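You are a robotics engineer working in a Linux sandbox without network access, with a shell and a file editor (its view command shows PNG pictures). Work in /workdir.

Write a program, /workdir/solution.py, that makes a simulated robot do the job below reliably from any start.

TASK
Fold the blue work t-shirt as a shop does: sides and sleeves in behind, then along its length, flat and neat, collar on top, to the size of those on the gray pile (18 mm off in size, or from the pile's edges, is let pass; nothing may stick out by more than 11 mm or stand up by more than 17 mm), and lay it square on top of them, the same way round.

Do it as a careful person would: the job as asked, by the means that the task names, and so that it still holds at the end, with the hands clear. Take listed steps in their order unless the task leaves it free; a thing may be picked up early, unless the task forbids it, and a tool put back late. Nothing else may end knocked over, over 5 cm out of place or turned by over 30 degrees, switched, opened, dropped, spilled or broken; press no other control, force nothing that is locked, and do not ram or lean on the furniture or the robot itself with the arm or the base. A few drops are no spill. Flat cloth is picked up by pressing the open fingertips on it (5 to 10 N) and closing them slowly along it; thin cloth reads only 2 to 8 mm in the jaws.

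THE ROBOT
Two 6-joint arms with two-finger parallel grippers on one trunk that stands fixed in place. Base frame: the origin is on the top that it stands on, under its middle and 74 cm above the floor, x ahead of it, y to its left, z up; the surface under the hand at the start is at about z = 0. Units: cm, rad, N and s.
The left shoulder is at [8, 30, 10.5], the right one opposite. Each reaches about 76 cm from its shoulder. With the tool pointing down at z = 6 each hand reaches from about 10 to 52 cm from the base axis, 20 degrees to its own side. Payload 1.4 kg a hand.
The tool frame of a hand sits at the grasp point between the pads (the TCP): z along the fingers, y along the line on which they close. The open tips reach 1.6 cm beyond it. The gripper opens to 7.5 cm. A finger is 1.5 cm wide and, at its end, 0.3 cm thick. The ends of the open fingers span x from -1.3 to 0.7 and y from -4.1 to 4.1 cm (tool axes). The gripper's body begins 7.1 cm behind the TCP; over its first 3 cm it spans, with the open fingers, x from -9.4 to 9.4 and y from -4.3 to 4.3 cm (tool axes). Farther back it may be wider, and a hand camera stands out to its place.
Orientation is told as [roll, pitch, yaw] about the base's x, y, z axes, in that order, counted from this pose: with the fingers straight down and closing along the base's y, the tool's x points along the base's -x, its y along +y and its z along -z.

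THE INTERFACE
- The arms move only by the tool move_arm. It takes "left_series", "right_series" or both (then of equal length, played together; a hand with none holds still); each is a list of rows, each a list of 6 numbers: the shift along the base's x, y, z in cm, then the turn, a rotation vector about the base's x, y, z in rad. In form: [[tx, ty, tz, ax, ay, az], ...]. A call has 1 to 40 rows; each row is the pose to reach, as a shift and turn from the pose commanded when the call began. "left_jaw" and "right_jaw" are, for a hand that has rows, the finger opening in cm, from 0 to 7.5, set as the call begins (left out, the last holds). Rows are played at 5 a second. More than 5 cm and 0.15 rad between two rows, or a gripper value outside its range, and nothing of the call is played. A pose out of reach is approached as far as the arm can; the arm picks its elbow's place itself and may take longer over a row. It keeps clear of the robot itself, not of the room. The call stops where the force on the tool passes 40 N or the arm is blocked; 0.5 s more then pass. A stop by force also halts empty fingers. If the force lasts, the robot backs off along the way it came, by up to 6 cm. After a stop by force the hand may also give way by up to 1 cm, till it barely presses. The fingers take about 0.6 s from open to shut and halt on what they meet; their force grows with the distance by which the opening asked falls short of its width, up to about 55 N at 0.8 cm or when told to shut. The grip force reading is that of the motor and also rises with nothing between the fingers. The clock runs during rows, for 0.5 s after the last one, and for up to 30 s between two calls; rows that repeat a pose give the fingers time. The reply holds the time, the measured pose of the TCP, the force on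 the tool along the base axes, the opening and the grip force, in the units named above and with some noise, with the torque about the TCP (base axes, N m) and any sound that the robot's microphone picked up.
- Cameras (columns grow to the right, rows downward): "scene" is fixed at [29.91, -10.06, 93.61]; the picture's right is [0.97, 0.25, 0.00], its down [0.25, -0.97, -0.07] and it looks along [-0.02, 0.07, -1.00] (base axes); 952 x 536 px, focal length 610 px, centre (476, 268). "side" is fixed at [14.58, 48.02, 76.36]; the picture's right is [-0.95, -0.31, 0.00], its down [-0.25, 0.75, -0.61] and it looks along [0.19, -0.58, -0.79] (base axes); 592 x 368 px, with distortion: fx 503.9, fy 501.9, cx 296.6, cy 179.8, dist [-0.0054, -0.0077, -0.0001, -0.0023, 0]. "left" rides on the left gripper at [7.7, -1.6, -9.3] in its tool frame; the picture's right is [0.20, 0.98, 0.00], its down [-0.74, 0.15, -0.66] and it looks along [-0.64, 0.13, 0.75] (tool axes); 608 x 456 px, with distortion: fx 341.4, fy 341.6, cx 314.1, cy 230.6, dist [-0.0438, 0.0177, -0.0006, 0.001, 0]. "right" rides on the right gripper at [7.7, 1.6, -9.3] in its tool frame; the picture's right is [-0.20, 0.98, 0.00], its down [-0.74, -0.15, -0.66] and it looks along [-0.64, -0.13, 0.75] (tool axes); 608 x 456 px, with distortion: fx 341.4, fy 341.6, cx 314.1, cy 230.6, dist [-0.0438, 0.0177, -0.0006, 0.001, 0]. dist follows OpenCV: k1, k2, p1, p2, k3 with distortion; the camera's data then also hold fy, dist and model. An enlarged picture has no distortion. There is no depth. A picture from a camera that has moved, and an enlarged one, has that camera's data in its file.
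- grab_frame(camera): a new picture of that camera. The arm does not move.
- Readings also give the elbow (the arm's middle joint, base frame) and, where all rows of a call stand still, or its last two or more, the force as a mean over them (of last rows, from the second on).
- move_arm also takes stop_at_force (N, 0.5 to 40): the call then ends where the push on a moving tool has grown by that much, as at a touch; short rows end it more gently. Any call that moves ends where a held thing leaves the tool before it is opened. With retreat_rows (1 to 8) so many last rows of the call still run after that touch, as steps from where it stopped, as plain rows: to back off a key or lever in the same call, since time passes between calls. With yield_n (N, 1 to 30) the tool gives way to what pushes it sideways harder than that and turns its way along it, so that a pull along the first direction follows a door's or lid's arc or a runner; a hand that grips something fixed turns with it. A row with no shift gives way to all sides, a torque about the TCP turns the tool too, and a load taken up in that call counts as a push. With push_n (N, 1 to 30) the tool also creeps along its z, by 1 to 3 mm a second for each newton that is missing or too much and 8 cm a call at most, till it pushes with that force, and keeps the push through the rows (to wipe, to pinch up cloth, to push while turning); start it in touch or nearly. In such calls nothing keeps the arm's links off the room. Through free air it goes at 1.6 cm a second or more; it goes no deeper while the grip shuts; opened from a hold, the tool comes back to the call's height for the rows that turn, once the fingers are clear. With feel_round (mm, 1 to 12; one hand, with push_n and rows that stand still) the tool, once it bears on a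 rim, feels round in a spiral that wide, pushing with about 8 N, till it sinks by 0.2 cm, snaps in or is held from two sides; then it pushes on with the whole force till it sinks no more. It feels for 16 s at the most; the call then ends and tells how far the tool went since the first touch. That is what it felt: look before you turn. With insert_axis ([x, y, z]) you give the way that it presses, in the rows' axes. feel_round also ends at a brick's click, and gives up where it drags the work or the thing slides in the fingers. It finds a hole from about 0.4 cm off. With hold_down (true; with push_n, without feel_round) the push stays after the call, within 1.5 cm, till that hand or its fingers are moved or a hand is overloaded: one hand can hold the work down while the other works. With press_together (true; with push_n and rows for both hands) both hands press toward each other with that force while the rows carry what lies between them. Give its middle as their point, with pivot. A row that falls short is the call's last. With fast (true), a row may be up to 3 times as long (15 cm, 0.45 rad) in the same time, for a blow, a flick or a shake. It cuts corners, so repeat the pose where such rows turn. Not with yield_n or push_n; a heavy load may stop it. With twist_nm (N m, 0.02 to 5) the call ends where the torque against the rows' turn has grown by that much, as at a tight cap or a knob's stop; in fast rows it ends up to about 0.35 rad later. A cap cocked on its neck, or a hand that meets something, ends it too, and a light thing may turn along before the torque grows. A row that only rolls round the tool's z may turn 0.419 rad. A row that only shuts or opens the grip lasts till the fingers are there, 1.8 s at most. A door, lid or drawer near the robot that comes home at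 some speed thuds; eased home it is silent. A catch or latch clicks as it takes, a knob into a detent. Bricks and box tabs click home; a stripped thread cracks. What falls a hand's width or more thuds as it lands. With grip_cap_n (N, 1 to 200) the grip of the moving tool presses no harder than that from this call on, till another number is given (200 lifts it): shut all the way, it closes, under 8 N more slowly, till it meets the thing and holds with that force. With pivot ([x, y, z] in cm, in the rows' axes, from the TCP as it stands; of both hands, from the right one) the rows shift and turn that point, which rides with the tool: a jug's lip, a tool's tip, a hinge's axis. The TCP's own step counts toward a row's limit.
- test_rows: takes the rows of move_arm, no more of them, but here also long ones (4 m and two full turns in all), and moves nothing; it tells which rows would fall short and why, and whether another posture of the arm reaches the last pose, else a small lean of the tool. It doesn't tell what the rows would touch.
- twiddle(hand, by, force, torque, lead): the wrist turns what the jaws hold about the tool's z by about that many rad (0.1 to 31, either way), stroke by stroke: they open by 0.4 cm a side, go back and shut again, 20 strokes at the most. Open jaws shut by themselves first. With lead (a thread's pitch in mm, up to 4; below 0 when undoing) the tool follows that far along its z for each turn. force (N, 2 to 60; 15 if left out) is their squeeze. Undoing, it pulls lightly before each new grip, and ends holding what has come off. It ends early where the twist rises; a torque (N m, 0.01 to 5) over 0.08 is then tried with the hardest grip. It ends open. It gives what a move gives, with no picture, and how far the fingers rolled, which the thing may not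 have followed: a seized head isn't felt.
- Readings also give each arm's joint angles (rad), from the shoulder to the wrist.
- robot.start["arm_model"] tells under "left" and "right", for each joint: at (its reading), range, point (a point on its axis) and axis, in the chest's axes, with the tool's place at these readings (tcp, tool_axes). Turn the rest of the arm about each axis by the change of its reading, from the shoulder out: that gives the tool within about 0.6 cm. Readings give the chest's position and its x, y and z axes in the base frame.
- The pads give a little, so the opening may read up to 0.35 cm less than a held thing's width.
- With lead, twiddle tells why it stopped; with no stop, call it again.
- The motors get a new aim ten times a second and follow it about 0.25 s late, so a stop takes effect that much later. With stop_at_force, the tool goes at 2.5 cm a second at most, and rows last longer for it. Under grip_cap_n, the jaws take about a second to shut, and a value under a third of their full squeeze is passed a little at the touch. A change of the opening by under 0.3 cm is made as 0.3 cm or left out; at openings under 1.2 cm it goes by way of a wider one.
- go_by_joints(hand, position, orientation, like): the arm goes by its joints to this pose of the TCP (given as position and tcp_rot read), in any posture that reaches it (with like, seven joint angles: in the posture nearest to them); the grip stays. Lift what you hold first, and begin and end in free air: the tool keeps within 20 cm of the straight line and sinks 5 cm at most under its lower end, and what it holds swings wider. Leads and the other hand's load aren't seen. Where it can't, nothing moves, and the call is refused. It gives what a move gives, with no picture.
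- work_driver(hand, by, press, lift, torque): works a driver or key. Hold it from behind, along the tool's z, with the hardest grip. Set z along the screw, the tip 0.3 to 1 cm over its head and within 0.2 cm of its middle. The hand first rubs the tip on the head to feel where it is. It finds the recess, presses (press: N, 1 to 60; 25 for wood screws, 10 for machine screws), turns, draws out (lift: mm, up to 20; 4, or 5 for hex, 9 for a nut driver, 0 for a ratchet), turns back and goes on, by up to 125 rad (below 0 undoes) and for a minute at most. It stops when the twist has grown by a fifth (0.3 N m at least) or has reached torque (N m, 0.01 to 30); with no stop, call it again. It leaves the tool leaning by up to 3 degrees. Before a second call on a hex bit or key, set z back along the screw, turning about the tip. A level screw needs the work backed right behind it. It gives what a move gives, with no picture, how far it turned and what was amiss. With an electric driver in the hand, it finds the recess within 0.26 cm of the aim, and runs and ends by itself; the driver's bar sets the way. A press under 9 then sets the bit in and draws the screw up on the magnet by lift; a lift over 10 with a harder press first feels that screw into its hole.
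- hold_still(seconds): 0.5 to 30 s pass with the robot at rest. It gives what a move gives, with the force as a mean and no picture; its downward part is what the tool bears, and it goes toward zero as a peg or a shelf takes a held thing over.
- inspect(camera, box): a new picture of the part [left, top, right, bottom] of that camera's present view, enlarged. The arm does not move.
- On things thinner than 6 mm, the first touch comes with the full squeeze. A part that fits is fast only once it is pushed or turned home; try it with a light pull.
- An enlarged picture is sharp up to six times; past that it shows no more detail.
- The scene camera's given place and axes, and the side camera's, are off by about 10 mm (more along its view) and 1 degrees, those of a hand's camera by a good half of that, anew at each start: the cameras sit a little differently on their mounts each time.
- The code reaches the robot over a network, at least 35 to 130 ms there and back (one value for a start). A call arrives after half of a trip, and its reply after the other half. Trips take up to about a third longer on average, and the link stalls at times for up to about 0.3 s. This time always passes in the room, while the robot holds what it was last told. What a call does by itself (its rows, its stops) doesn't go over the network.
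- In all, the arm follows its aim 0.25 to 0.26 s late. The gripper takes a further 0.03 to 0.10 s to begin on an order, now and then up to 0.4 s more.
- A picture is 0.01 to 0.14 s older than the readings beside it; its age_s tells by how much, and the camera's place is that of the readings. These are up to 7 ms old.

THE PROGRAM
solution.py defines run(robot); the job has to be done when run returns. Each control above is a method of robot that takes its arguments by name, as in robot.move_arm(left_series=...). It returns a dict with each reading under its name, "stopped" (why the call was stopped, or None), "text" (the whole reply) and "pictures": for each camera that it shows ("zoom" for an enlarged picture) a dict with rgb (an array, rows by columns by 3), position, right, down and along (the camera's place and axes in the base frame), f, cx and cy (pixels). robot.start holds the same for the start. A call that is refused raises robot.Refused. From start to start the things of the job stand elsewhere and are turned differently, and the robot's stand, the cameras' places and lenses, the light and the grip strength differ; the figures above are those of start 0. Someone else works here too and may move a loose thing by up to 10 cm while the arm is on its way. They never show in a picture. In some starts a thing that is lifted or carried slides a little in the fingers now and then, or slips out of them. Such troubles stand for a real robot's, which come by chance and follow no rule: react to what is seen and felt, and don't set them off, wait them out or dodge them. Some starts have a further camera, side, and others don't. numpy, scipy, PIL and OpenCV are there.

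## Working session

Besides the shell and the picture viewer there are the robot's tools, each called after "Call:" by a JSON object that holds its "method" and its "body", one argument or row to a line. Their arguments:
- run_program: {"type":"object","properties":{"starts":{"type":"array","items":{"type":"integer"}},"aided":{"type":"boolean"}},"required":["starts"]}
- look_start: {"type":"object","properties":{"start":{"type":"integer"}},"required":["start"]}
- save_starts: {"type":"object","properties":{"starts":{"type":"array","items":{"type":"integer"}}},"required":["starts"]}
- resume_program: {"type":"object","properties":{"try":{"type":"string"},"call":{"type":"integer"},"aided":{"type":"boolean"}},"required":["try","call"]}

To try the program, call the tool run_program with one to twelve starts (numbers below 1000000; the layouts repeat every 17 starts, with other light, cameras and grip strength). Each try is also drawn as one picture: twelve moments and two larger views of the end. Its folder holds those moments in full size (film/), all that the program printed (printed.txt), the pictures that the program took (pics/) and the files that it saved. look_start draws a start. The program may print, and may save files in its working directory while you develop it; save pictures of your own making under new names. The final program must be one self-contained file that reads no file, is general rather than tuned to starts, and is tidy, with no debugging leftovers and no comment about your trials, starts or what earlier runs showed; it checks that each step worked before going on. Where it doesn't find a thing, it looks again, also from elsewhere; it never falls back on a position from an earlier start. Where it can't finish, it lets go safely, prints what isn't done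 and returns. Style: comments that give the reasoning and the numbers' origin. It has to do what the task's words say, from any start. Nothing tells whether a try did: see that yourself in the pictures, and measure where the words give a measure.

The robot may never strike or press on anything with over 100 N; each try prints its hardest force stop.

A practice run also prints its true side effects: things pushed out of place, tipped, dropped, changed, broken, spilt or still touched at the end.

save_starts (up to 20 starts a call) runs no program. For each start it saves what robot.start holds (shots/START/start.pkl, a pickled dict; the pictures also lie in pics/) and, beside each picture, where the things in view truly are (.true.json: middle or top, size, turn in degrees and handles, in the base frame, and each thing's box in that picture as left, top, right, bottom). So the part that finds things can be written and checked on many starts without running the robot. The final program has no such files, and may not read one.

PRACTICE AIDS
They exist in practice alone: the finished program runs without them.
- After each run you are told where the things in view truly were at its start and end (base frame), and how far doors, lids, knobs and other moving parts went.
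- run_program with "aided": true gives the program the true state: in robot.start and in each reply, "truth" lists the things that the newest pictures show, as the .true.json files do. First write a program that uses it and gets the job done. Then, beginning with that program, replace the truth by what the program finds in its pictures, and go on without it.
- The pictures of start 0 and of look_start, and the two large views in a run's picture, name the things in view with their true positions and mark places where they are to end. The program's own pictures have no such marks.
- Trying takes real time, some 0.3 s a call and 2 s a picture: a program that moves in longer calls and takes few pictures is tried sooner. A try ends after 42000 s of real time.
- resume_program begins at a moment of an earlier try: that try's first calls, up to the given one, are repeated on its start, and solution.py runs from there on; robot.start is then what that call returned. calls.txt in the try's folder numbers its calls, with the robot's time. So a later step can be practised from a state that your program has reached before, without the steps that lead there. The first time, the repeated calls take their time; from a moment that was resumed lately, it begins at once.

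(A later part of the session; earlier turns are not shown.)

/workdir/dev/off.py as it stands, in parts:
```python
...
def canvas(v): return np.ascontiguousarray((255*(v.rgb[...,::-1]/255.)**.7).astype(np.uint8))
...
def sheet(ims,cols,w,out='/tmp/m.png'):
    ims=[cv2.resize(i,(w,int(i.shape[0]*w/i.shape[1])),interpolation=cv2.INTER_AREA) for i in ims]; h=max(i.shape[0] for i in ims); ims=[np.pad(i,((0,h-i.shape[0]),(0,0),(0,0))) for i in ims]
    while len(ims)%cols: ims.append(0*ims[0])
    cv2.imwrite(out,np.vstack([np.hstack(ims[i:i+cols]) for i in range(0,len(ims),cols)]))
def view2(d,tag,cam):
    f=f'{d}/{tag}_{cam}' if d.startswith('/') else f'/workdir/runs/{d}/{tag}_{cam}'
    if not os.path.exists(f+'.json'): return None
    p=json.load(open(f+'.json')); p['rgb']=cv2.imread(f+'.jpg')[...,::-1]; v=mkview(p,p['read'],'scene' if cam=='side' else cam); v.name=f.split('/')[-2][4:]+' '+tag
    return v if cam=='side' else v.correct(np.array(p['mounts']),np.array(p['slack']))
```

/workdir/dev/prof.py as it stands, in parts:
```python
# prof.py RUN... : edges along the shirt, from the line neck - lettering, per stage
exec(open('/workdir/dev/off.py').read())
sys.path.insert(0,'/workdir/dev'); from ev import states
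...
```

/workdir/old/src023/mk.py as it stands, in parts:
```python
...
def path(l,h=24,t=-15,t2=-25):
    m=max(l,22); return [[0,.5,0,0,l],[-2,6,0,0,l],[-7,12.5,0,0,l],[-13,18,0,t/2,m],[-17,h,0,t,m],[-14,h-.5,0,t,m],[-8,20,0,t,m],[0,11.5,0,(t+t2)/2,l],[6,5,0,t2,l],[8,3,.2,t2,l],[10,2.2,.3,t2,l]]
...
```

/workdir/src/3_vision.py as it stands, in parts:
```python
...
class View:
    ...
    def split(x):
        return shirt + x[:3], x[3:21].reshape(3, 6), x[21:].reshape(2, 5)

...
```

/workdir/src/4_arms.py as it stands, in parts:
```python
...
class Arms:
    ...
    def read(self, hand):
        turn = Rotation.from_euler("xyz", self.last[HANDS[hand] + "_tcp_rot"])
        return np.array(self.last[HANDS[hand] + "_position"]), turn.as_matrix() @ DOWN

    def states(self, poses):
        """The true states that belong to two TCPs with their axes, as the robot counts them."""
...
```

View /tmp/m.png

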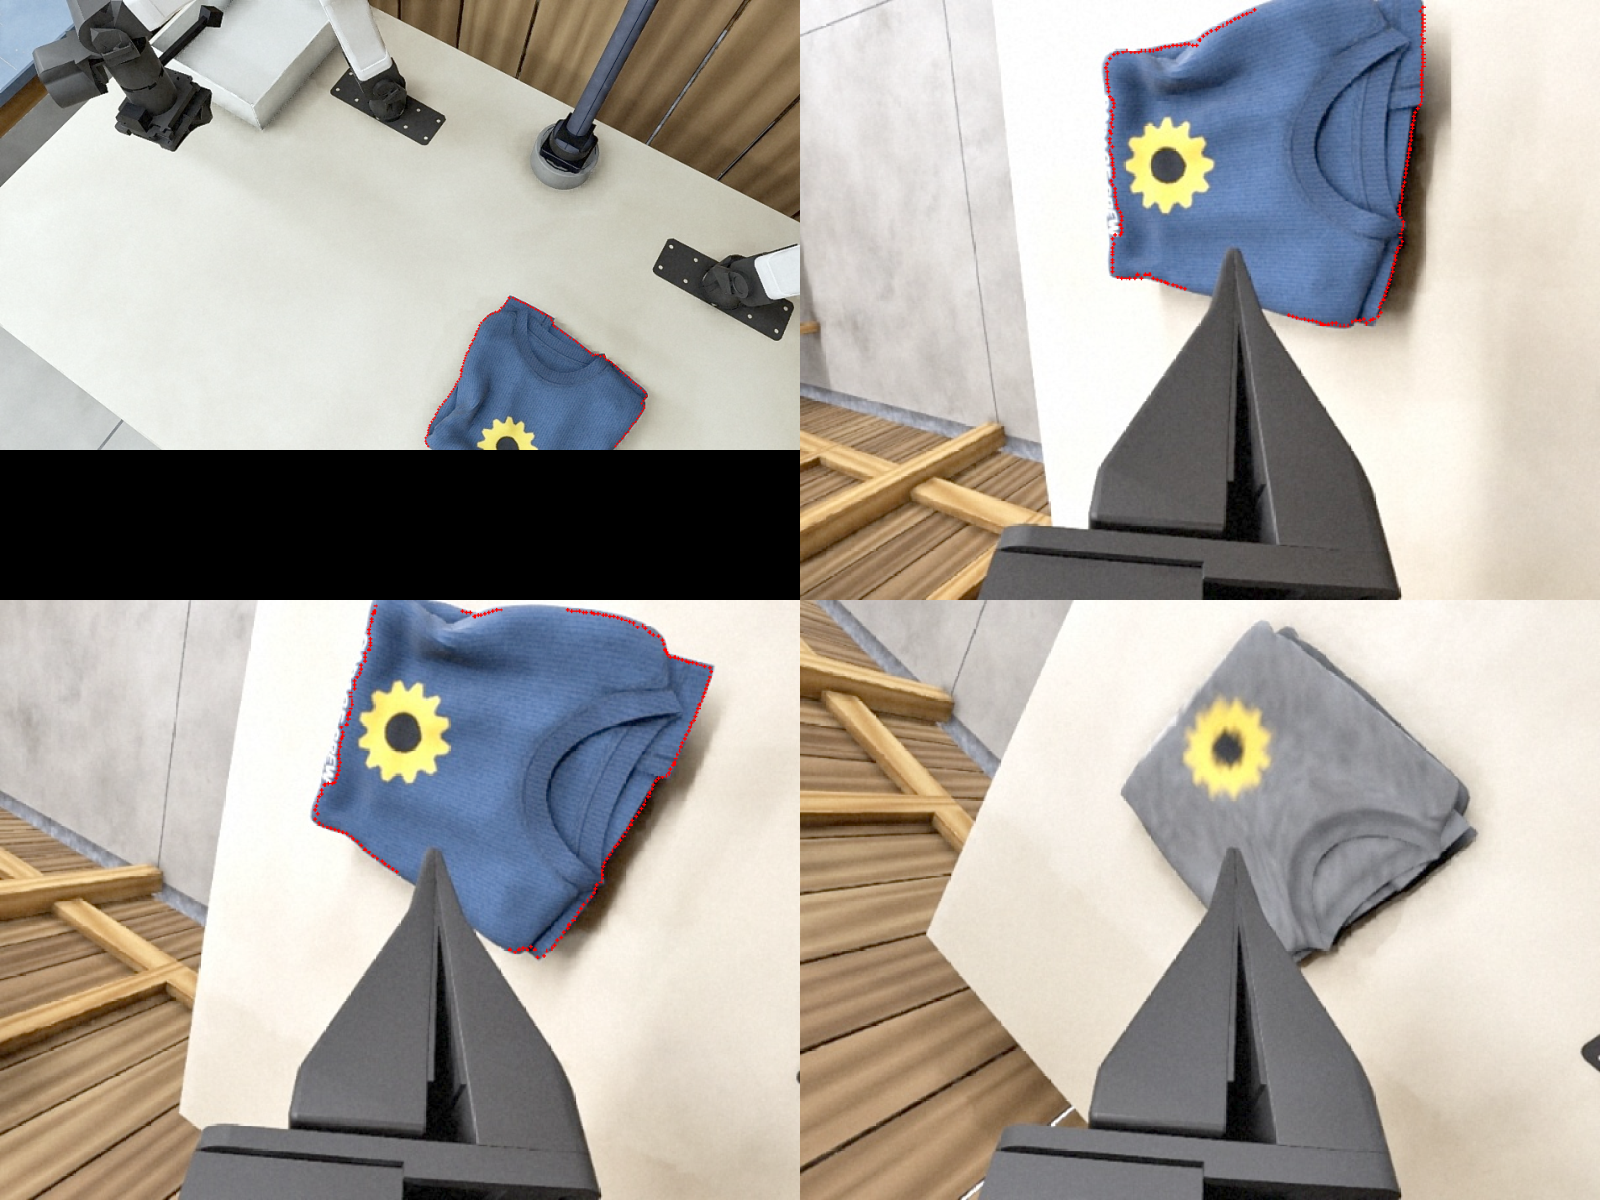

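```bash
cd /workdir; cat > /tmp/v.py <<'E'
exec(open('/workdir/dev/off.py').read())
ims=[]
for run,tags in [('044_start105',['a03','b03','c03','c05','g01','h01']),('044_start151',['b03','g01','h01'])]:
  for tag in tags:
    v=view2(run,tag,'scene')
    if v is None: continue
    im=canvas(v); cv2.putText(im,run+tag,(5,20),0,.7,(0,0,255),2); ims.append(im)
sheet(ims,3,640)
E
timeout 100 python3 /tmp/v.py; grep -E "TRUTH|TEXT|OFF|OVER" runs/044_start105/log.txt | cut -c1-330
```

```text
  TRUTH s01 2 {"centre": [34.2, -31.6, 0.2], "corners": [[63.6, -38.4, 0.3], [46.8, -2.5, 0.2], [11.1, -9.9, 0.3], [9.9, -49.6, 0.3]], "top_z": 0.8, "own_corners": [[46.8, -2.5, 0.2], [11.1, -9.9, 0.3], [9.9, -49.6, 0.3], [63.6, -38.4, 0.3]], "lies_open": 1.0, "neck": [38.7, -53.5, 0.2]}
  TRUTH s02 6 {"centre": [34.2, -31.6, 0.2], "corners": [[63.6, -38.4, 0.3], [46.8, -2.5, 0.2], [11.1, -9.9, 0.3], [9.9, -49.6, 0.3]], "top_z": 0.8, "own_corners": [[46.8, -2.5, 0.2], [11.1, -9.9, 0.3], [9.9, -49.6, 0.3], [63.6, -38.4, 0.3]], "lies_open": 1.0, "neck": [38.7, -53.5, 0.2]}
  TRUTH s03 10 {"centre": [34.2, -31.6, 0.2], "corners": [[63.6, -38.4, 0.3], [46.8, -2.5, 0.2], [11.1, -9.9, 0.3], [9.9, -49.6, 0.3]], "top_z": 0.8, "own_corners": [[46.8, -2.5, 0.2], [11.1, -9.9, 0.3], [9.9, -49.6, 0.3], [63.6, -38.4, 0.3]], "lies_open": 1.0, "neck": [38.7, -53.5, 0.2]}
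  TRUTH a01 12 {"centre": [34.2, -31.6, 0.2], "corners": [[63.6, -38.4, 0.3], [46.8, -2.5, 0.2], [11.1, -9.9, 0.3], [9.9, -49.6, 0.3]], "top_z": 0.8, "own_corners": [[46.8, -2.5, 0.2], [11.1, -9.9, 0.3], [9.9, -49.6, 0.3], [63.6, -38.4, 0.3]], "lies_open": 1.0, "neck": [38.7, -53.5, 0.2]}
  TRUTH a02 14 {"centre": [34.2, -31.6, 0.2], "corners": [[63.6, -38.4, 0.3], [46.8, -2.5, 0.2], [11.1, -9.9, 0.3], [9.9, -49.6, 0.3]], "top_z": 0.8, "own_corners": [[46.8, -2.5, 0.2], [11.1, -9.9, 0.3], [9.9, -49.6, 0.3], [63.6, -38.4, 0.3]], "lies_open": 1.0, "neck": [38.7, -53.5, 0.2]}
  TRUTH a03 23 {"centre": [35.6, -31.2, 0.5], "corners": [[51.2, -50.2, 1.1], [43.7, -3.9, 0.4], [17.4, -8.0, 0.2], [14.5, -47.8, 0.3]], "top_z": 2.0, "own_corners": [[35.9, -4.8, 0.2], [17.4, -8.0, 0.2], [14.5, -47.8, 0.3], [34.8, -44.6, 0.5]], "lies_open": 0.76, "neck": [43.1, -52.2, 0.2]}
  TRUTH b01 25 {"centre": [35.6, -31.2, 0.5], "corners": [[51.2, -50.2, 1.1], [43.7, -3.9, 0.4], [17.4, -8.0, 0.2], [14.5, -47.8, 0.3]], "top_z": 2.0, "own_corners": [[35.9, -4.8, 0.2], [17.4, -8.0, 0.2], [14.5, -47.8, 0.3], [34.8, -44.6, 0.5]], "lies_open": 0.76, "neck": [43.1, -52.2, 0.2]}
  TRUTH b02 27 {"centre": [35.6, -31.2, 0.5], "corners": [[51.2, -50.2, 1.1], [43.7, -3.9, 0.4], [17.4, -8.0, 0.2], [14.5, -47.8, 0.3]], "top_z": 2.0, "own_corners": [[35.9, -4.8, 0.2], [17.4, -8.0, 0.2], [14.5, -47.8, 0.3], [34.8, -44.6, 0.5]], "lies_open": 0.76, "neck": [43.1, -52.2, 0.2]}
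  TRUTH b03 36 {"centre": [34.8, -31.4, 0.8], "corners": [[47.9, -49.6, 0.2], [40.2, -4.6, 0.9], [20.8, -8.4, 2.1], [29.1, -53.4, 1.8]], "top_z": 2.8, "own_corners": [[32.6, -5.5, 0.2], [22.3, -8.5, 0.1], [41.2, -44.0, 0.5], [30.3, -45.0, 0.1]], "lies_open": 0.51, "neck": [39.0, -52.4, 0.2]}
  TRUTH c01 38 {"centre": [34.8, -31.4, 0.8], "corners": [[47.9, -49.6, 0.2], [40.2, -4.6, 0.9], [20.8, -8.4, 2.1], [29.1, -53.4, 1.8]], "top_z": 2.8, "own_corners": [[32.6, -5.5, 0.2], [22.3, -8.5, 0.1], [41.2, -44.0, 0.5], [30.3, -45.0, 0.1]], "lies_open": 0.51, "neck": [39.0, -52.4, 0.2]}
  TRUTH c02 40 {"centre": [34.8, -31.4, 0.8], "corners": [[47.9, -49.6, 0.2], [40.2, -4.6, 0.9], [20.8, -8.4, 2.1], [29.1, -53.4, 1.8]], "top_z": 2.8, "own_corners": [[32.6, -5.5, 0.2], [22.3, -8.5, 0.1], [41.2, -44.0, 0.5], [30.3, -45.0, 0.1]], "lies_open": 0.51, "neck": [39.0, -52.4, 0.2]}
  TRUTH c03 46 {"centre": [34.9, -12.4, 0.7], "corners": [[62.4, -9.6, 0.9], [49.2, 8.9, 0.5], [12.4, -13.1, 1.8], [21.3, -30.2, 0.3]], "top_z": 2.7, "own_corners": [[58.9, -2.8, 0.2], [46.9, 9.2, 0.2], [24.8, -22.1, 0.5], [20.7, -12.2, 0.2]], "lies_open": 0.52, "neck": [16.1, -22.3, 0.2]}
  TRUTH c04 48 {"centre": [34.9, -12.4, 0.7], "corners": [[62.4, -9.6, 0.9], [49.2, 8.9, 0.5], [12.4, -13.1, 1.8], [21.3, -30.2, 0.3]], "top_z": 2.7, "own_corners": [[58.9, -2.8, 0.2], [46.9, 9.2, 0.2], [24.8, -22.1, 0.5], [20.7, -12.2, 0.2]], "lies_open": 0.52, "neck": [16.1, -22.3, 0.2]}
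  TRUTH c05 54 {"centre": [37.4, -18.2, 0.7], "corners": [[63.9, -24.7, 1.1], [56.8, -1.2, 0.8], [15.8, -11.9, 1.8], [19.2, -30.9, 0.2]], "top_z": 2.7, "own_corners": [[63.2, -17.3, 0.2], [56.5, -1.2, 0.2], [24.8, -24.3, 0.5], [23.9, -13.6, 0.1]], "lies_open": 0.52, "neck": [16.4, -21.9, 0.2]}
  TRUTH q01 56 {"centre": [37.4, -18.2, 0.7], "corners": [[63.9, -24.7, 1.1], [56.8, -1.2, 0.8], [15.8, -11.9, 1.8], [19.2, -30.9, 0.2]], "top_z": 2.7, "own_corners": [[63.2, -17.3, 0.2], [56.5, -1.2, 0.2], [24.8, -24.3, 0.5], [23.9, -13.6, 0.1]], "lies_open": 0.52, "neck": [16.4, -21.9, 0.2]}
  TRUTH q02 60 {"centre": [37.4, -18.2, 0.7], "corners": [[63.9, -24.7, 1.1], [56.8, -1.2, 0.8], [15.8, -11.9, 1.8], [19.2, -30.9, 0.2]], "top_z": 2.7, "own_corners": [[63.2, -17.3, 0.2], [56.5, -1.2, 0.2], [24.8, -24.3, 0.5], [23.9, -13.6, 0.1]], "lies_open": 0.52, "neck": [16.4, -21.9, 0.2]}
  TRUTH g01 62 {"centre": [37.4, -18.2, 0.7], "corners": [[63.9, -24.7, 1.1], [56.8, -1.2, 0.8], [15.8, -11.9, 1.8], [19.2, -30.9, 0.2]], "top_z": 2.7, "own_corners": [[63.2, -17.3, 0.2], [56.5, -1.2, 0.2], [24.8, -24.3, 0.5], [23.9, -13.6, 0.1]], "lies_open": 0.52, "neck": [16.4, -21.9, 0.2]}
  TRUTH g02 64 {"centre": [37.4, -18.2, 0.7], "corners": [[63.9, -24.7, 1.1], [56.8, -1.2, 0.8], [15.8, -11.9, 1.8], [19.2, -30.9, 0.2]], "top_z": 2.7, "own_corners": [[63.2, -17.3, 0.2], [56.5, -1.2, 0.2], [24.8, -24.3, 0.5], [23.9, -13.6, 0.1]], "lies_open": 0.52, "neck": [16.4, -21.9, 0.2]}
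  TRUTH g03 69 {"centre": [27.1, -21.5, 19.0], "corners": [[35.9, -32.5, 10.7], [28.3, -13.0, 15.6], [20.5, -11.5, 9.8], [26.2, -30.8, 10.5]], "top_z": 31.2, "own_corners": [[29.9, -30.1, 7.0], [26.4, -14.2, 4.3], [27.8, -24.5, 14.6], [25.9, -17.7, 12.9]], "lies_open": 0.09, "neck": [24.5, -19.9, 7.6]}
  TRUTH h01 72 {"centre": [43.5, 15.1, 5.4], "corners": [[52.9, 23.5, 7.2], [32.7, 27.2, 5.1], [32.0, 3.4, 3.7], [49.9, 4.3, 5.8]], "top_z": 10.0, "own_corners": [[30.5, 8.6, 5.2], [32.7, 27.2, 5.1], [38.6, 13.2, 5.5], [39.8, 19.2, 4.7]], "lies_open": 0.27, "neck": [32.2, 18.4, 5.0]}
  TRUTH h01 73 {"centre": [43.5, 15.1, 5.4], "corners": [[52.9, 23.5, 7.2], [32.7, 27.2, 5.1], [32.0, 3.4, 3.6], [49.9, 4.3, 5.8]], "top_z": 10.0, "own_corners": [[30.5, 8.6, 5.2], [32.7, 27.2, 5.1], [38.6, 13.2, 5.5], [39.8, 19.2, 4.7]], "lies_open": 0.27, "neck": [32.2, 18.4, 5.0]}
OFF h01 [ 1.75 -0.45  0.01]
  TRUTH h02 76 {"centre": [41.8, 15.8, 5.4], "corners": [[51.5, 24.1, 6.0], [30.9, 27.7, 3.9], [30.0, 3.8, 3.9], [47.8, 4.9, 6.1]], "top_z": 9.9, "own_corners": [[28.6, 9.2, 5.1], [31.9, 28.1, 3.4], [36.8, 14.4, 5.2], [36.4, 19.5, 4.7]], "lies_open": 0.27, "neck": [30.7, 19.3, 4.8]}
  TRUTH h02 77 {"centre": [41.8, 15.8, 5.4], "corners": [[51.5, 24.1, 6.0], [31.0, 27.7, 3.9], [30.0, 3.8, 3.9], [47.8, 4.9, 6.1]], "top_z": 9.9, "own_corners": [[28.6, 9.2, 5.1], [31.9, 28.1, 3.4], [36.8, 14.4, 5.2], [36.4, 19.5, 4.7]], "lies_open": 0.27, "neck": [30.7, 19.3, 4.8]}
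OFF h02 [-0.02  0.45  0.08]
  TRUTH e01 81 {"centre": [42.0, 15.8, 5.2], "corners": [[53.6, 24.0, 6.7], [30.9, 27.7, 3.8], [30.0, 3.8, 3.8], [50.7, 5.1, 6.7]], "top_z": 8.3, "own_corners": [[28.6, 9.1, 5.1], [31.9, 28.0, 3.3], [36.8, 14.4, 5.2], [36.3, 19.5, 4.7]], "lies_open": 0.31, "neck": [30.7, 19.4, 4.8]}
OVER e01 [ 1.56  1.74  1.58 -0.22  1.57  1.9   2.27  1.38]
  TRUTH e02 86 {"centre": [42.0, 15.9, 5.2], "corners": [[53.9, 23.9, 6.6], [31.2, 27.7, 4.2], [29.7, 5.1, 4.7], [50.5, 5.0, 6.7]], "top_z": 8.3, "own_corners": [[28.6, 10.0, 5.0], [32.1, 28.2, 3.8], [36.8, 14.7, 5.2], [36.5, 19.8, 4.7]], "lies_open": 0.3, "neck": [30.8, 19.8, 4.8]}
OVER e02 [ 1.28  1.07  0.78 -0.4   0.67  1.08  1.26  1.04]
  TRUTH e03 115 {"centre": [42.4, 15.7, 5.1], "corners": [[54.8, 23.4, 5.6], [32.4, 28.0, 2.9], [30.4, 4.7, 3.7], [50.9, 4.2, 5.2]], "top_z": 7.7, "own_corners": [[28.7, 10.2, 4.8], [32.4, 28.0, 2.9], [37.1, 14.6, 5.1], [36.8, 19.7, 4.7]], "lies_open": 0.3, "neck": [31.6, 19.5, 4.8]}
OVER e03 [ 1.18  0.72  0.41 -1.12  0.44  0.9   0.9   0.88]
  TRUTH e04 136 {"centre": [42.3, 14.8, 5.1], "corners": [[54.6, 22.7, 5.6], [31.8, 26.9, 3.0], [30.0, 5.5, 4.9], [50.9, 3.2, 5.1]], "top_z": 7.7, "own_corners": [[29.0, 10.3, 4.9], [31.8, 26.9, 3.0], [37.1, 13.5, 5.1], [36.8, 18.6, 4.7]], "lies_open": 0.29, "neck": [31.4, 18.5, 4.8]}
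OVER e04 [-0.19 -0.67 -0.9  -1.62 -0.38 -0.37 -0.25 -0.6 ]
  TRUTH f01 141 {"centre": [44.7, 24.1, 5.1], "corners": [[57.9, 30.2, 5.5], [35.9, 37.5, 2.7], [30.9, 16.9, 5.7], [51.7, 11.5, 5.2]], "top_z": 7.7, "own_corners": [[30.8, 21.2, 4.9], [35.9, 37.5, 2.7], [39.3, 23.6, 5.1], [39.7, 28.7, 4.7]], "lies_open": 0.3, "neck": [34.3, 29.3, 4.8]}
  TRUTH z01 144 {"centre": [44.7, 24.1, 5.1], "corners": [[57.9, 30.2, 5.5], [35.9, 37.5, 2.7], [30.9, 16.9, 5.7], [51.7, 11.5, 5.2]], "top_z": 7.7, "own_corners": [[30.8, 21.2, 4.9], [35.9, 37.5, 2.7], [39.3, 23.6, 5.1], [39.7, 28.7, 4.7]], "lies_open": 0.3, "neck": [34.3, 29.3, 4.8]}
```

View /tmp/m.png

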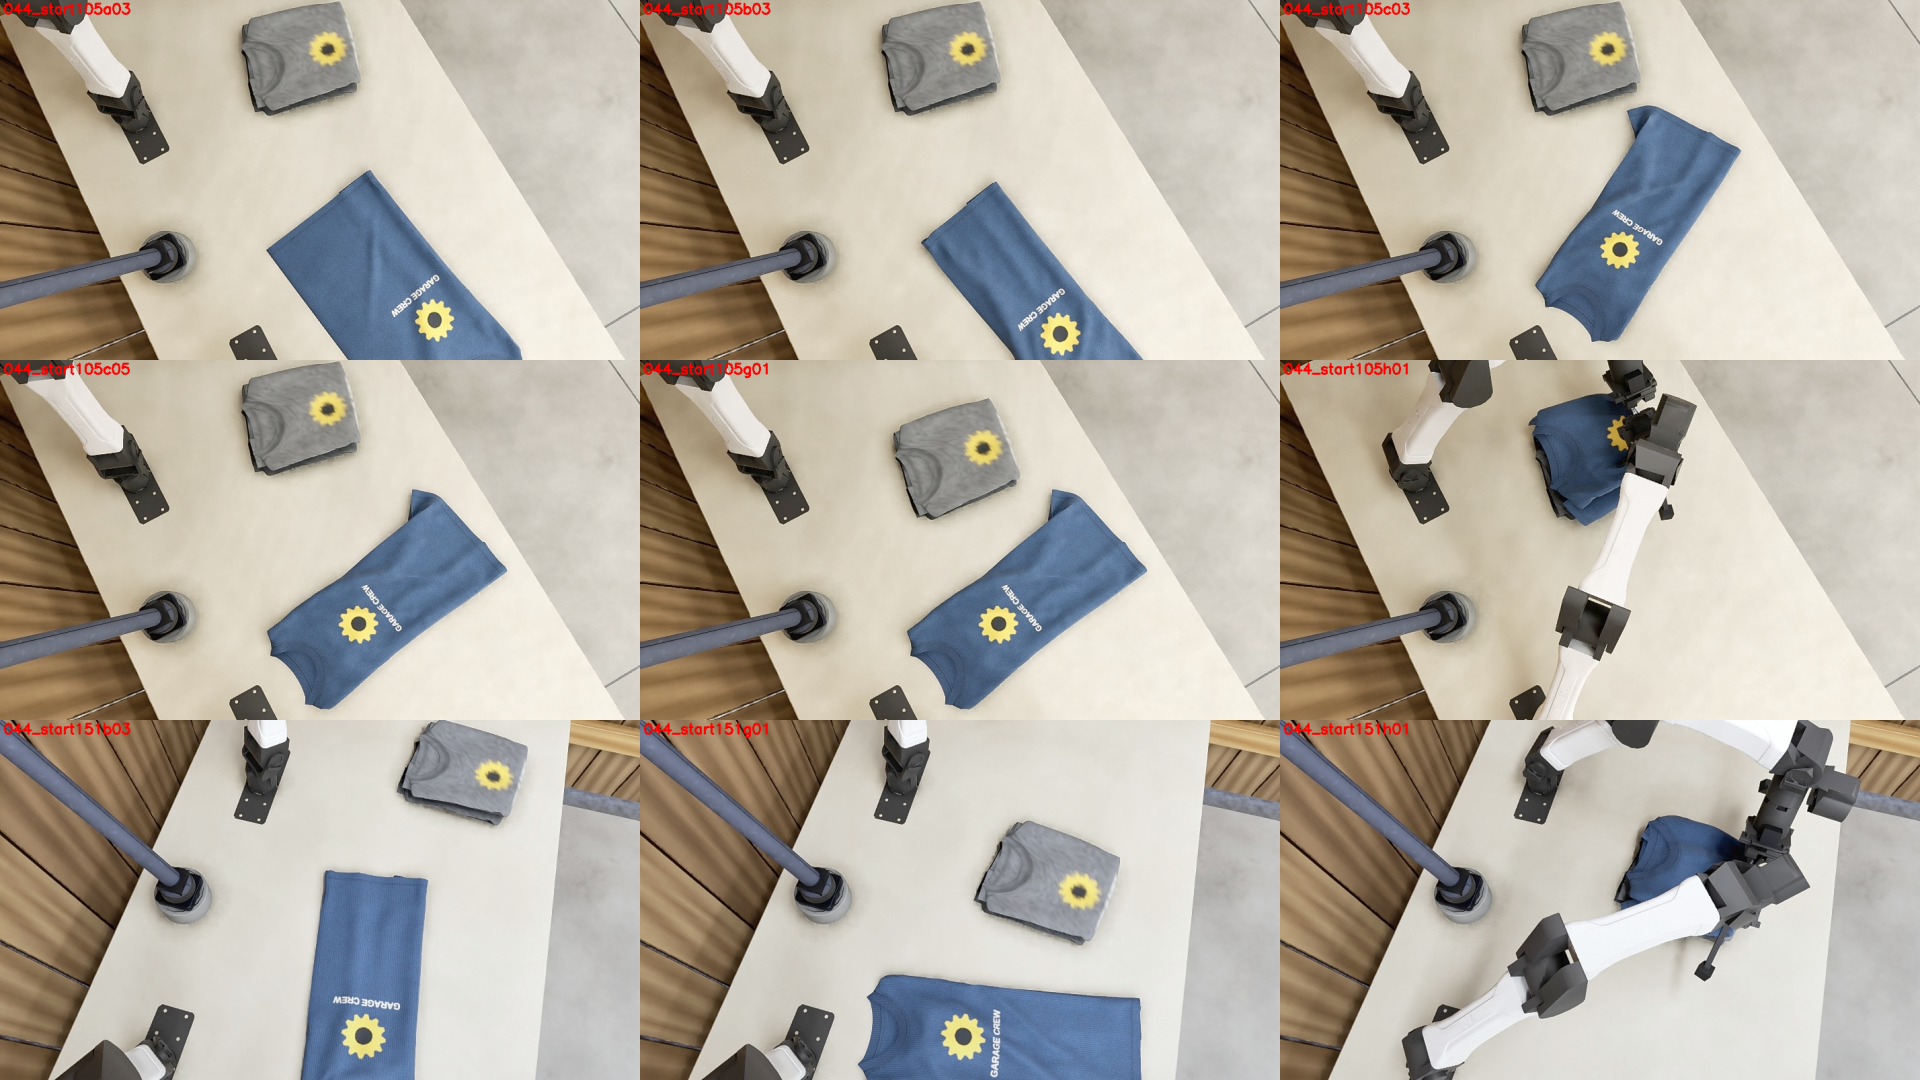

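```bash
cd /workdir; cat dev/hem.py; cat dev/ev.py | head -30; ls runs | cut -d_ -f1 | uniq -c | tail -20
```

```text
# hem.py RUN... : hem corners and edges across the strip, before the lift and on the pile
exec(open('/workdir/dev/off.py').read())
sys.path.insert(0,'/workdir/dev'); from ev import states
np.set_printoptions(precision=1,sign=' ',floatmode='fixed'); R=[]
print('strip: hemL hemR neck | edges L at -20 0 22, R | lay: hemL hemR neck | L at -9 -4 8, R | W')
for r in sys.argv[1:]:
  for run in sorted(glob.glob(f'/workdir/runs/{r}_start*'),key=lambda r:int(r.split('start')[1])):
    S=states(run)
    if 'e01' not in S: continue
    v=view2(run,'g01','scene'); t=S['g01'][0]; p=find_strip(v); P=to_own(p,blue_outline(v,.6))
    def edge(P,x,s):
        q=P[(abs(P[:,0]-x)<1.5)&(P[:,1]*s>6),1]*s; return q.max() if len(q) else np.nan
    O=to_own(p,np.array(t['own_corners'])[:2,:2])[::-1,1]; n=to_own(p,t['neck'][:2])[1]
    a=np.r_[O,n,[edge(P,x,s) for s in (1,-1) for x in (-20,0,22)]]
    t,up,lo=S['e01']; v=view2(run,'e01','scene'); P=to_own(up,folded_outline(v,up)); O=to_own(up,np.array(t['own_corners'])[:2,:2])[::-1,1]; n=to_own(up,t['neck'][:2])[1]
    b=np.r_[O,n,[edge(P,x,s) for s in (1,-1) for x in (-9,-4,8)],np.ptp(P[:,1])]; R.append(np.r_[a,b])
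    if r==sys.argv[-1]: print(run[-3:],a,b)
R=np.array(R); print(np.nanmean(R,0),np.nanstd(R,0),sep='\n'); np.save('/tmp/hem.npy',R)
ok=np.isfinite(R).all(1); print(np.round(np.corrcoef(R[ok].T)[[9,10,11,12,15,18],:9],1))
# ev.py RUN [tag] : blue against the true pile
import re,sys,glob,json,numpy as np
np.set_printoptions(suppress=True,precision=1,linewidth=220,sign=' ',floatmode='fixed')
def frame(a): return np.array([[np.cos(a),np.sin(a)],[-np.sin(a),np.cos(a)]])
def states(run):
    up=lo=None;out={};last=None
    for l in open(run+'/log.txt'):
        m=re.match(r'  TRUTH (\w+) \d+ (.*)',l)
        if m: last=m[1]; out[last]=[json.loads(m[2]),up,lo]
        m=re.match(r'  PILE (\w+) (\[.*\]) (.*)',l)
        if m:
            c=json.loads(m[2]); p=np.r_[c[:2],np.radians(float(m[3]))]
            if c[2]>2: up=p
            else: lo=p
            if m[1]==last: out[last][1:]=up,lo
    return out
if __name__=='__main__':
  for run in sorted(glob.glob(f'/workdir/runs/{sys.argv[1]}_start*'),key=lambda r:int(r.split('start')[1])):
    S=states(run)
    for tag in S:
        if not re.match(sys.argv[2] if len(sys.argv)>2 else 'z01',tag): continue
        t,up,lo=S[tag]; F=frame(up[2]); C=(np.array(t['corners'])[:,:2]-up[:2])@F.T; O=(np.array(t['own_corners'])[:2,:2]-up[:2])@F.T; n=(np.array(t['neck'][:2])-up[:2])@F.T
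        C=C[np.lexsort((-np.sign(C[:,1]),np.sign(C[:,0])))]; M=np.sign(C); L=C-C.mean(0); a=np.degrees(np.arctan2((M[:,0]*L[:,1]-M[:,1]*L[:,0]).sum(),(M*L).sum()))
        h=[s for s in S.values() if s[1] is not None and s[2] is not None][0]
        print('%3s'%run.split('start')[1],tag,'sh',C[0],C[1],'fold',C[2],C[3],'neck',n,'hem',O[:,0],'c',(np.array(t['centre'][:2])-up[:2])@F.T,'a %4.1f'%a,'top',t['top_z'],'| home %.1f %.1f %3.0f'%(np.linalg.norm(up[:2]-h[1][:2]),np.linalg.norm(lo[:2]-h[2][:2]),np.degrees(up[2]-h[1][2])),'lo',(lo[:2]-up[:2])@F.T,'%.0f'%np.degrees(lo[2]-up[2]))
      1 021
      1 022
      1 023
     12 024
      5 025
     12 026
     12 027
     12 028
     12 029
     12 030
     12 031
     12 032
     12 033
     12 034
     12 035
     12 036
     12 037
     12 038
     12 039
     12 044
```

```bash
cd /workdir; grep -n -A14 "TRUTH b02" runs/044_start105/log.txt | cut -c1-220; grep -n -B22 "TRUTH b03" runs/044_start105/log.txt | cut -c1-200 | tail -12
```

```text
55:  TRUTH b02 27 {"centre": [35.6, -31.2, 0.5], "corners": [[51.2, -50.2, 1.1], [43.7, -3.9, 0.4], [17.4, -8.0, 0.2], [14.5, -47.8, 0.3]], "top_z": 2.0, "own_corners": [[35.9, -4.8, 0.2], [17.4, -8.0, 0.2], [14.5, -47.8
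56-[28] b go<press<pinch n=3 t=46.9 real=369 
57-     left [ 25.9  -10.2    0.47] [-80.   1.   4.] err [ 0.03 -0.05  0.87] F [1.5, -5.0, 5.7] w 4.0
58-     right [ 32.85 -50.39   0.06] [-80.   0.   1.] err [ 0.12 -0.01  0.46] F [-0.1, -0.2, 4.3] w 3.96
59-[29] b go<press<pinch n=1 t=47.7 real=392 
60-     left [ 25.88 -10.2    0.44] [-80.   1.   4.] err [ 0.   -0.05  1.66] F [1.6, -5.4, 8.0] w 4.0
61-     right [ 32.9  -50.39   0.03] [-80.   0.   1.] err [ 0.17 -0.01  1.24] F [2.4, -1.6, 9.2] w 3.96
62-[30] b go<set_jaws<pinch n=1 t=50.2 real=468 
63-     left [ 25.85 -10.3    0.44] [-80.   0.   5.] err [-0.02 -0.15  1.66] F [-1.3, 0.7, 5.3] w 0.33
64-     right [ 33.06 -50.32   0.02] [-80.   1.   1.] err [0.33 0.06 1.24] F [-0.3, -1.1, 7.1] w 0.3
65-[31] b carry<fold_side<g n=13 t=53.4 real=542 
66-     left [36.5  -9.64  9.89] [-82.  26.   8.] err [-0.31 -0.18 -0.01] F [-2.6, 3.4, -1.4] w 0.33
67-     right [ 47.72 -47.63  18.08] [-81.  22.   2.] err [-0.49  0.11 -0.12] F [-3.2, 1.9, -2.5] w 0.3
68-[32] b carry<fold_side<g n=14 t=56.8 real=615 
69-     left [ 23.47 -10.71   1.45] [-80.  14.   4.] err [ 0.55 -0.05 -0.05] F [0.7, 2.2, 1.0] w 0.33
69-     left [ 23.47 -10.71   1.45] [-80.  14.   4.] err [ 0.55 -0.05 -0.05] F [0.7, 2.2, 1.0] w 0.33
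70-     right [ 29.73 -50.81   1.66] [-80.  31.  -0.] err [-0.04  0.07  0.16] F [-0.1, 2.8, 0.5] w 0.3
71-[33] b go<set_jaws<let_go n=1 t=57.8 real=637 
72-     left [ 23.25 -10.66   1.41] [-80.  13.   4.] err [ 0.33 -0.   -0.09] F [0.2, -0.7, -0.9] w 3.55
73-     right [ 29.69 -50.81   1.53] [-80.  31.  -0.] err [-0.08  0.07  0.03] F [0.5, -0.1, 1.4] w 3.51
74-[34] b let_go<fold_side<g n=3 t=59.0 real=656 
75-     left [ 22.37 -10.42   3.99] [-80.  10.   4.] err [ 0.13  0.15 -0.43] F [1.6, -3.6, 0.0] w 3.55
76-     right [ 28.23 -50.99   3.74] [-81.  31.  -1.] err [ 0.01  0.17 -0.31] F [0.2, 1.4, -3.0] w 3.51
77-[35] b travel<observe<fold_side n=21 t=64.1 real=660 
78-     left [24.09 51.96 13.95] [30.  2.  4.] err [ 0.09 -0.04 -0.05] F [-1.7, -3.0, -2.6] w 3.55
79-     right [ 29.09 -48.    11.92] [10.  1. -0.] err [ 0.09 -0.   -0.08] F [3.5, -2.2, 0.6] w 3.51
80:  TRUTH b03 36 {"centre": [34.8, -31.4, 0.8], "corners": [[47.9, -49.6, 0.2], [40.2, -4.6, 0.9], [20.8, -8.4, 2.1], [29.1, -53.4, 1.8]], "top_z": 2.8, "own_corners": [[32.6, -5.5, 0.2], [22.3, -8.5
```

```bash
cd /workdir; cat > /tmp/h2.py <<'E'
import sys,glob,numpy as np
sys.path.insert(0,'/workdir/dev'); from ev import states
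np.set_printoptions(precision=1,sign=' ',floatmode='fixed',linewidth=200,suppress=True)
R={}
for r in ['030','031','032','033','034','035','036','037','038','039','044']:
  for run in glob.glob(f'/workdir/runs/{r}_start*'):
    S=states(run); n=int(run.split('start')[1])
    if 'b03' not in S or 'a03' not in S or 's01' not in S: continue
    o=lambda k: np.array(S[k][0]['own_corners'])[:2,:2]
    s=o('s01'); d=(s[0]-s[1])/np.linalg.norm(s[0]-s[1])
    gap=lambda k: (o(k)[0]-o(k)[1])@d
    g=[np.linalg.norm(o(k)[0]-o(k)[1]) if k in S else np.nan for k in ('c03','c05','g01')]
    R.setdefault(n%17,[]).append((r,n,s[1],gap('a03'),gap('b03'),*g))
for k in sorted(R):
    A=np.array([x[3:] for x in R[k]]); print(k,R[k][0][2],len(A),'gap a03',np.round(A[:,0].mean(),1),'b03',A[:,1],'g01 max',np.nanmax(A[:,4]).round(1))
for k in (3,6):
    for x in R[k]: print(x[:2],np.array(x[3:]))
E
timeout 200 python3 /tmp/h2.py
```

```text
0 [ 10.8  10.8] 9 gap a03 20.5 b03 [ 6.0  5.1  4.0  6.6  5.1  6.7  6.4  6.2  5.5] g01 max 7.9
1 [  8.3  10.0] 11 gap a03 19.7 b03 [  9.5   8.6   4.3   4.6   4.3  10.7   7.6   8.8   8.9   8.7   6.9] g01 max 12.7
2 [ 16.4  12.6] 10 gap a03 19.9 b03 [ 7.7  4.2  4.8  7.9  4.8  5.5  6.0  6.7  7.9  4.9] g01 max 8.9
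3 [11.1 -9.9] 8 gap a03 18.9 b03 [  3.9   7.0   4.2   7.2   7.5   7.5   8.9  10.7] g01 max 17.4
4 [ 12.6   8.6] 10 gap a03 19.6 b03 [ 4.0  3.8  3.6  4.5  6.1  7.0  6.3  7.2  7.9  5.6] g01 max 8.8
5 [ 11.1  10.5] 6 gap a03 19.8 b03 [ 4.6  3.0  6.1  8.3  6.6  7.1] g01 max 8.6
6 [14.4 -7.8] 7 gap a03 21.3 b03 [ 8.9  7.0  8.3  7.3  5.2  4.8  8.3] g01 max 9.0
7 [ 17.1  11.3] 8 gap a03 20.3 b03 [ 7.1  1.0  9.7  7.1  2.6  6.8  6.6  5.0] g01 max 10.7
8 [ 14.5  15.2] 9 gap a03 20.6 b03 [ 1.2  5.5  6.7  5.4  8.4  7.4  7.0  6.2  6.6] g01 max 9.8
9 [ 9.7  9.9] 5 gap a03 20.6 b03 [ 7.0  6.2  6.0  4.9  5.8] g01 max 8.3
10 [ 14.5  10.2] 9 gap a03 20.9 b03 [  9.2   7.0   2.0   8.3   6.5   3.6   5.6   8.9  10.6] g01 max 11.8
11 [ 8.4  7.8] 4 gap a03 20.8 b03 [ 6.4  5.7  5.9  5.4] g01 max 7.1
12 [ 17.0  16.2] 9 gap a03 19.6 b03 [ 8.2  5.3  4.3  6.4  4.3  4.5  5.4  5.8  4.8] g01 max 9.1
13 [ 17.6  17.6] 9 gap a03 20.2 b03 [ 4.9  5.3  8.8  7.2  6.6  7.5  4.3  8.0  6.9] g01 max 10.4
14 [ 8.5  8.9] 9 gap a03 19.8 b03 [ 3.6  4.3  5.4  8.1  7.9  7.9  6.3  4.7  4.8] g01 max 10.1
15 [ 16.4  12.8] 4 gap a03 20.6 b03 [  5.4   5.7  10.3   6.4] g01 max 12.1
16 [ 16.3  16.0] 5 gap a03 21.1 b03 [ 4.8  5.4  8.0  5.9  6.5] g01 max 7.7
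('031', 3) [ 18.6   3.9   3.9   4.5   4.3]
('032', 3) [ 19.0   7.0   7.1   6.8   7.1]
('033', 3) [ 18.2   4.2   4.2   4.1   4.0]
('034', 3) [ 19.2   7.2   7.3   7.4   7.7]
('035', 3) [ 19.0   7.5   7.4   7.7   7.7]
('038', 37) [ 18.9   7.5   7.5   7.8   7.8]
('039', 54) [ 19.3   8.9   9.1   9.3   9.3]
('044', 105) [ 18.8  10.7  17.0  17.4  17.4]
('030', 6) [ 22.9   8.9   9.1   nan   9.0]
('032', 6) [ 20.4   7.0   7.1   6.9   6.6]
('035', 6) [ 21.5   8.3   8.4   8.4   8.4]
('036', 6) [ 21.5   7.3   7.1   8.3   8.3]
('037', 6) [ 20.2   5.2   5.2   5.5   5.5]
('039', 57) [ 21.3   4.8   4.8   4.6   4.6]
('044', 142) [ 21.2   8.3   8.7   8.2   8.2]
```

```bash
cd /workdir; for r in 039 044; do for d in runs/${r}_start*; do echo "$d $(grep -o "'code': '[0-9]*'" $d/log.txt)"; grep JUDGE $d/log.txt | tr -d '[]' | awk '{ if ($2!="None") printf "W%+.1f(%+.1f %+.1f) L%+.1f | ", $3+$5, $5,$3, $2+$4} END {print ""}'; done; done; diff <(sed -n '/^def tidy/,/return outline/p' old/src038b/5_job.py) <(sed -n '/^def tidy/,/return outline/p' src/5_job.py); cat dev/mk039.py
```

```text
runs/039_start52 
W+3.1(+0.9 +2.2) L+0.3 | W+1.6(+0.8 +0.8) L+0.1 | W+2.0(+1.0 +1.0) L+0.1 | W+1.9(+0.8 +1.2) L+0.2 | 
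runs/039_start53 
W+0.6(+0.3 +0.3) L+0.4 | W-0.6(-0.0 -0.6) L+0.3 | W+0.6(+0.3 +0.3) L+0.1 | W-0.0(+0.0 -0.0) L+0.4 | 
runs/039_start54 
W+1.5(+1.0 +0.5) L+1.2 | W+0.2(+0.6 -0.4) L+1.3 | W+0.9(+0.9 +0.0) L+0.9 | W+1.1(+1.0 +0.1) L+1.0 | 
runs/039_start55 
W+2.3(+1.2 +1.2) L+0.4 | W+0.0(-0.0 +0.1) L+0.3 | W+0.6(+0.4 +0.2) L+0.2 | W+1.0(+0.2 +0.8) L+0.4 | 
runs/039_start57 
W+1.6(+1.5 +0.0) L+0.4 | W-0.2(-0.3 +0.1) L+0.5 | W+0.8(+0.5 +0.3) L+0.4 | W+0.6(+0.6 -0.0) L+0.6 | 
runs/039_start59 
W+1.5(+0.7 +0.9) L-0.0 | W+0.5(-0.1 +0.6) L+0.1 | W+0.9(+0.4 +0.5) L+0.0 | W+0.8(+0.1 +0.7) L+0.2 | 
runs/039_start61 
W+2.3(+1.1 +1.2) L+0.3 | W+1.4(+0.2 +1.1) L+0.3 | W+1.6(+0.7 +0.9) L+0.5 | W+2.0(+1.0 +1.0) L+0.5 | 
runs/039_start62 
W+1.8(+0.6 +1.2) L+0.1 | W-0.1(-0.1 -0.0) L+0.3 | W+0.5(+0.2 +0.3) L+0.4 | W+0.5(+0.0 +0.5) L+0.9 | 
runs/039_start63 
W+2.4(+1.3 +1.1) L+1.0 | W-0.2(+0.2 -0.4) L+0.7 | W+0.7(+0.7 +0.1) L+0.5 | W+1.0(+0.5 +0.5) L+0.8 | 
runs/039_start64 
W+1.6(+0.3 +1.3) L+0.3 | W+0.9(-0.0 +0.9) L+0.2 | W+0.5(+0.2 +0.3) L-0.0 | W+0.6(+0.1 +0.5) L-0.1 | 
runs/039_start65 
W-0.6(-0.6 -0.1) L+0.2 | W-0.7(-0.6 -0.1) L+0.2 | W-0.5(-0.4 -0.1) L+0.2 | W-0.3(-0.6 +0.2) L+0.2 | 
runs/039_start67 

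runs/044_start103 'code': '01'
W+2.1(+1.1 +1.0) L+0.1 | W+0.7(+0.8 -0.1) L+0.2 | W+1.2(+0.3 +0.9) L-0.4 | W+1.6(+1.6 +0.1) L+0.4 | W+1.6(-0.2 +1.8) L-0.2 | W+1.3(+2.4 -1.1) L+1.0 | 
runs/044_start105 'code': '10'
W+4.0(+1.7 +2.3) L-0.1 | W+2.6(+1.3 +1.3) L+0.5 | W+2.2(+1.3 +0.9) L+0.5 | W+0.4(+0.5 -0.0) L+0.6 | 
runs/044_start116 'code': '01'
W+1.8(+0.7 +1.1) L-0.1 | W+0.7(-0.2 +0.9) L-0.1 | W+1.0(+0.3 +0.7) L+0.4 | W+1.3(+0.3 +1.0) L+0.3 | W+0.9(+0.2 +0.7) L+0.4 | 
runs/044_start133 'code': '00'
W+0.3(-0.6 +0.9) L-0.1 | W-0.4(-0.5 +0.1) L-0.1 | W+0.1(-0.4 +0.5) L+0.2 | W+0.4(-0.2 +0.7) L+0.3 | 
runs/044_start136 'code': '11'
W+2.0(+0.6 +1.4) L+0.9 | W+1.0(+0.3 +0.7) L+0.8 | W+1.4(+0.7 +0.7) L+0.8 | W+1.4(+0.5 +0.9) L+1.0 | W+1.2(+0.9 +0.4) L+0.8 | W+1.3(+0.6 +0.7) L+1.2 | 
runs/044_start142 'code': '11'
W+1.5(+0.7 +0.9) L-0.6 | W+0.3(-1.4 +1.7) L+0.8 | W-0.7(-3.0 +2.3) L+1.6 | W-2.6(-5.5 +2.9) L+1.0 | W-3.6(-7.5 +3.8) L+0.5 | W-3.9(-9.0 +5.1) L-0.3 | 
runs/044_start145 'code': '00'

runs/044_start151 'code': '10'
W+3.4(-0.0 +3.4) L+0.1 | W+2.8(+0.2 +2.6) L+0.3 | W+2.5(+0.7 +1.7) L+1.0 | W+2.3(+1.0 +1.4) L+1.2 | W+1.6(+0.6 +1.0) L+1.3 | W+1.1(+0.1 +1.1) L+1.3 | 
runs/044_start160 'code': '10'
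W+0.5(-0.6 +1.1) L-0.3 | W-0.2(-0.5 +0.3) L-0.4 | W+0.6(-0.2 +0.8) L-0.1 | W+0.5(+0.1 +0.4) L-0.1 | 
runs/044_start164 'code': '11'
W+1.4(+0.9 +0.5) L+0.4 | W+0.1(-0.0 +0.2) L+0.4 | W+0.6(+0.4 +0.2) L+1.2 | W+0.0(+0.1 -0.1) L+1.3 | 
runs/044_start169 'code': '01'
W+2.1(+0.9 +1.2) L-0.9 | W+0.8(+0.7 +0.1) L-0.8 | W+1.4(+0.9 +0.5) L+0.1 | W+1.7(+0.9 +0.8) L+0.1 | W+1.6(+0.8 +0.8) L+0.2 | W+1.3(+1.6 -0.3) L+0.2 | 
runs/044_start67 'code': '00'
W+0.9(+1.0 -0.1) L-1.1 | W+0.0(+0.1 -0.1) L-1.0 | W+0.6(+0.6 +0.0) L-0.5 | W+0.7(+0.6 +0.1) L-0.4 | 
4c4,5
<     A nudge raises the cloth and a pat spreads it, so they take turns and the last nudge is light.
---
>     A nudge raises the cloth and a pat spreads it, so they take turns, and the pats come last.
>     The last two turns are for a shirt that is still too wide.
7c8
<         return observe(arms, lambda view: outline_on(view, pile), "the shirt on the pile")[0]
---
>         return observe(arms, lambda view: outline_on(view, pile), "the shirt on the pile", pile)[0]
9,28c10,13
<     nudge_sides(arms, pile, overhang(look()), SPRING)
<     out = overhang(look())
<     depths = SPRING + np.clip(out, 0, 1)    # what still stands out springs back farther
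<     nudge_sides(arms, pile, out, depths)
<     for pats, lighter in ((FOLD_PATS, 0), (SIDE_PATS, 0.3)):
<         pat_flat(arms, pile, pats)
<         nudge_sides(arms, pile, overhang(look()), depths - lighter)
<     return look()
< 
< 
< # ---------------------------------------------------------------- the pile's way home
< 
< def put_back(arms, pile, home, outline):
<     """Push the pile home; the outline of the shirt on top, if there is one, tells where it has got to."""
<     def find(view, expected):
<         return pile_near(view, expected) if outline is None else find_shape(view, outline, expected)
< 
<     for _ in range(4):
<         goal, length = next_stop(pile, home, -1)
<         if length < 2:
---
>     outline, depths = look(), SPRING
>     for turn, pats in enumerate([[], FOLD_PATS, SIDE_PATS, SIDE_PATS, SIDE_PATS]):
>         out = overhang(outline)
>         if turn > 2 and max(out.max(), out.max(0).sum()) < 1.2:
30,79c15,20
<         push_pile(arms, pile, goal, -1)
<         arms.travel(arms.reachable(PARKED[1]), 13, **jaws([LEFT], 0))
<         pile = find(arms.look("scene"), goal)
<         if pile is None:
<             arms.travel(above(arms, goal), 13)
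<             pile = find(arms.look("left"), goal)
<         if pile is None:
<             return False
<     return np.linalg.norm(pile[:2] - home[:2]) < 5 and abs(wrap(pile[2] - home[2])) < rad(30)
< 
< 
< # ---------------------------------------------------------------- the job
< 
< def fold_onto_pile(arms):
<     """Fold the strip in half onto the pile.  Once the pile has been fetched it is put back in any case."""
<     turn_strip(arms)
<     places, outline = [locate_pile(arms)], None
<     try:
<         fetch_pile(arms, places)
<         lift_strip(arms)
<         # The hands hide part of the pile now, so this look only tells whether it has been moved.
<         seen = pile_near(arms.look("scene"), places[-1])
<         if seen is not None and np.linalg.norm(seen[:2] - places[-1][:2]) > 1.2:
<             places.append(seen)
<         lay_on_pile(arms, places[-1])
<         outline = tidy(arms, places[-1])
<     finally:
<         if len(places) > 1 and not put_back(arms, places[-1], places[0], outline):
<             raise GiveUp("the pile isn't seen to be back in its place")
<     if abs(edges_off(outline)).max() > 1.8:
<         raise GiveUp("an edge of the shirt is %.1f cm off the pile's" % abs(edges_off(outline)).max())
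< 
< 
< def run(robot):
<     arms = Arms(robot)
<     to_do = "folding the shirt and laying it square on the pile"
<     try:
<         survey(arms)
<         fold_side(arms, FAR, [])
<         fold_side(arms, NEAR, [FAR])
<         to_do = "folding the shirt along its length, square onto the pile"
<         fold_onto_pile(arms)
<         print("Done: the folded shirt lies on the pile.")
<     except (GiveUp, robot.Refused) as reason:
<         print("Not done: %s (%s)." % (to_do, reason))
<     try:
<         arms.set_jaws(BOTH, 5)
<         arms.travel(arms.reachable(PARKED[1]), 14)
<     except (GiveUp, robot.Refused) as reason:
<         print("The hands are open but not parked (%s)." % reason)
---
>         if turn:    # what still stands out springs back farther
>             depths = np.minimum(depths + np.clip(out - 0.2, 0, 1), 3)
>         nudge_sides(arms, pile, out, depths)
>         pat_flat(arms, pile, pats)
>         outline = look()
>     return outline
import sys; sys.path.insert(0,'/workdir/dev'); from mk2 import mk
if __name__=='__main__':
    mk({},{},{})
```

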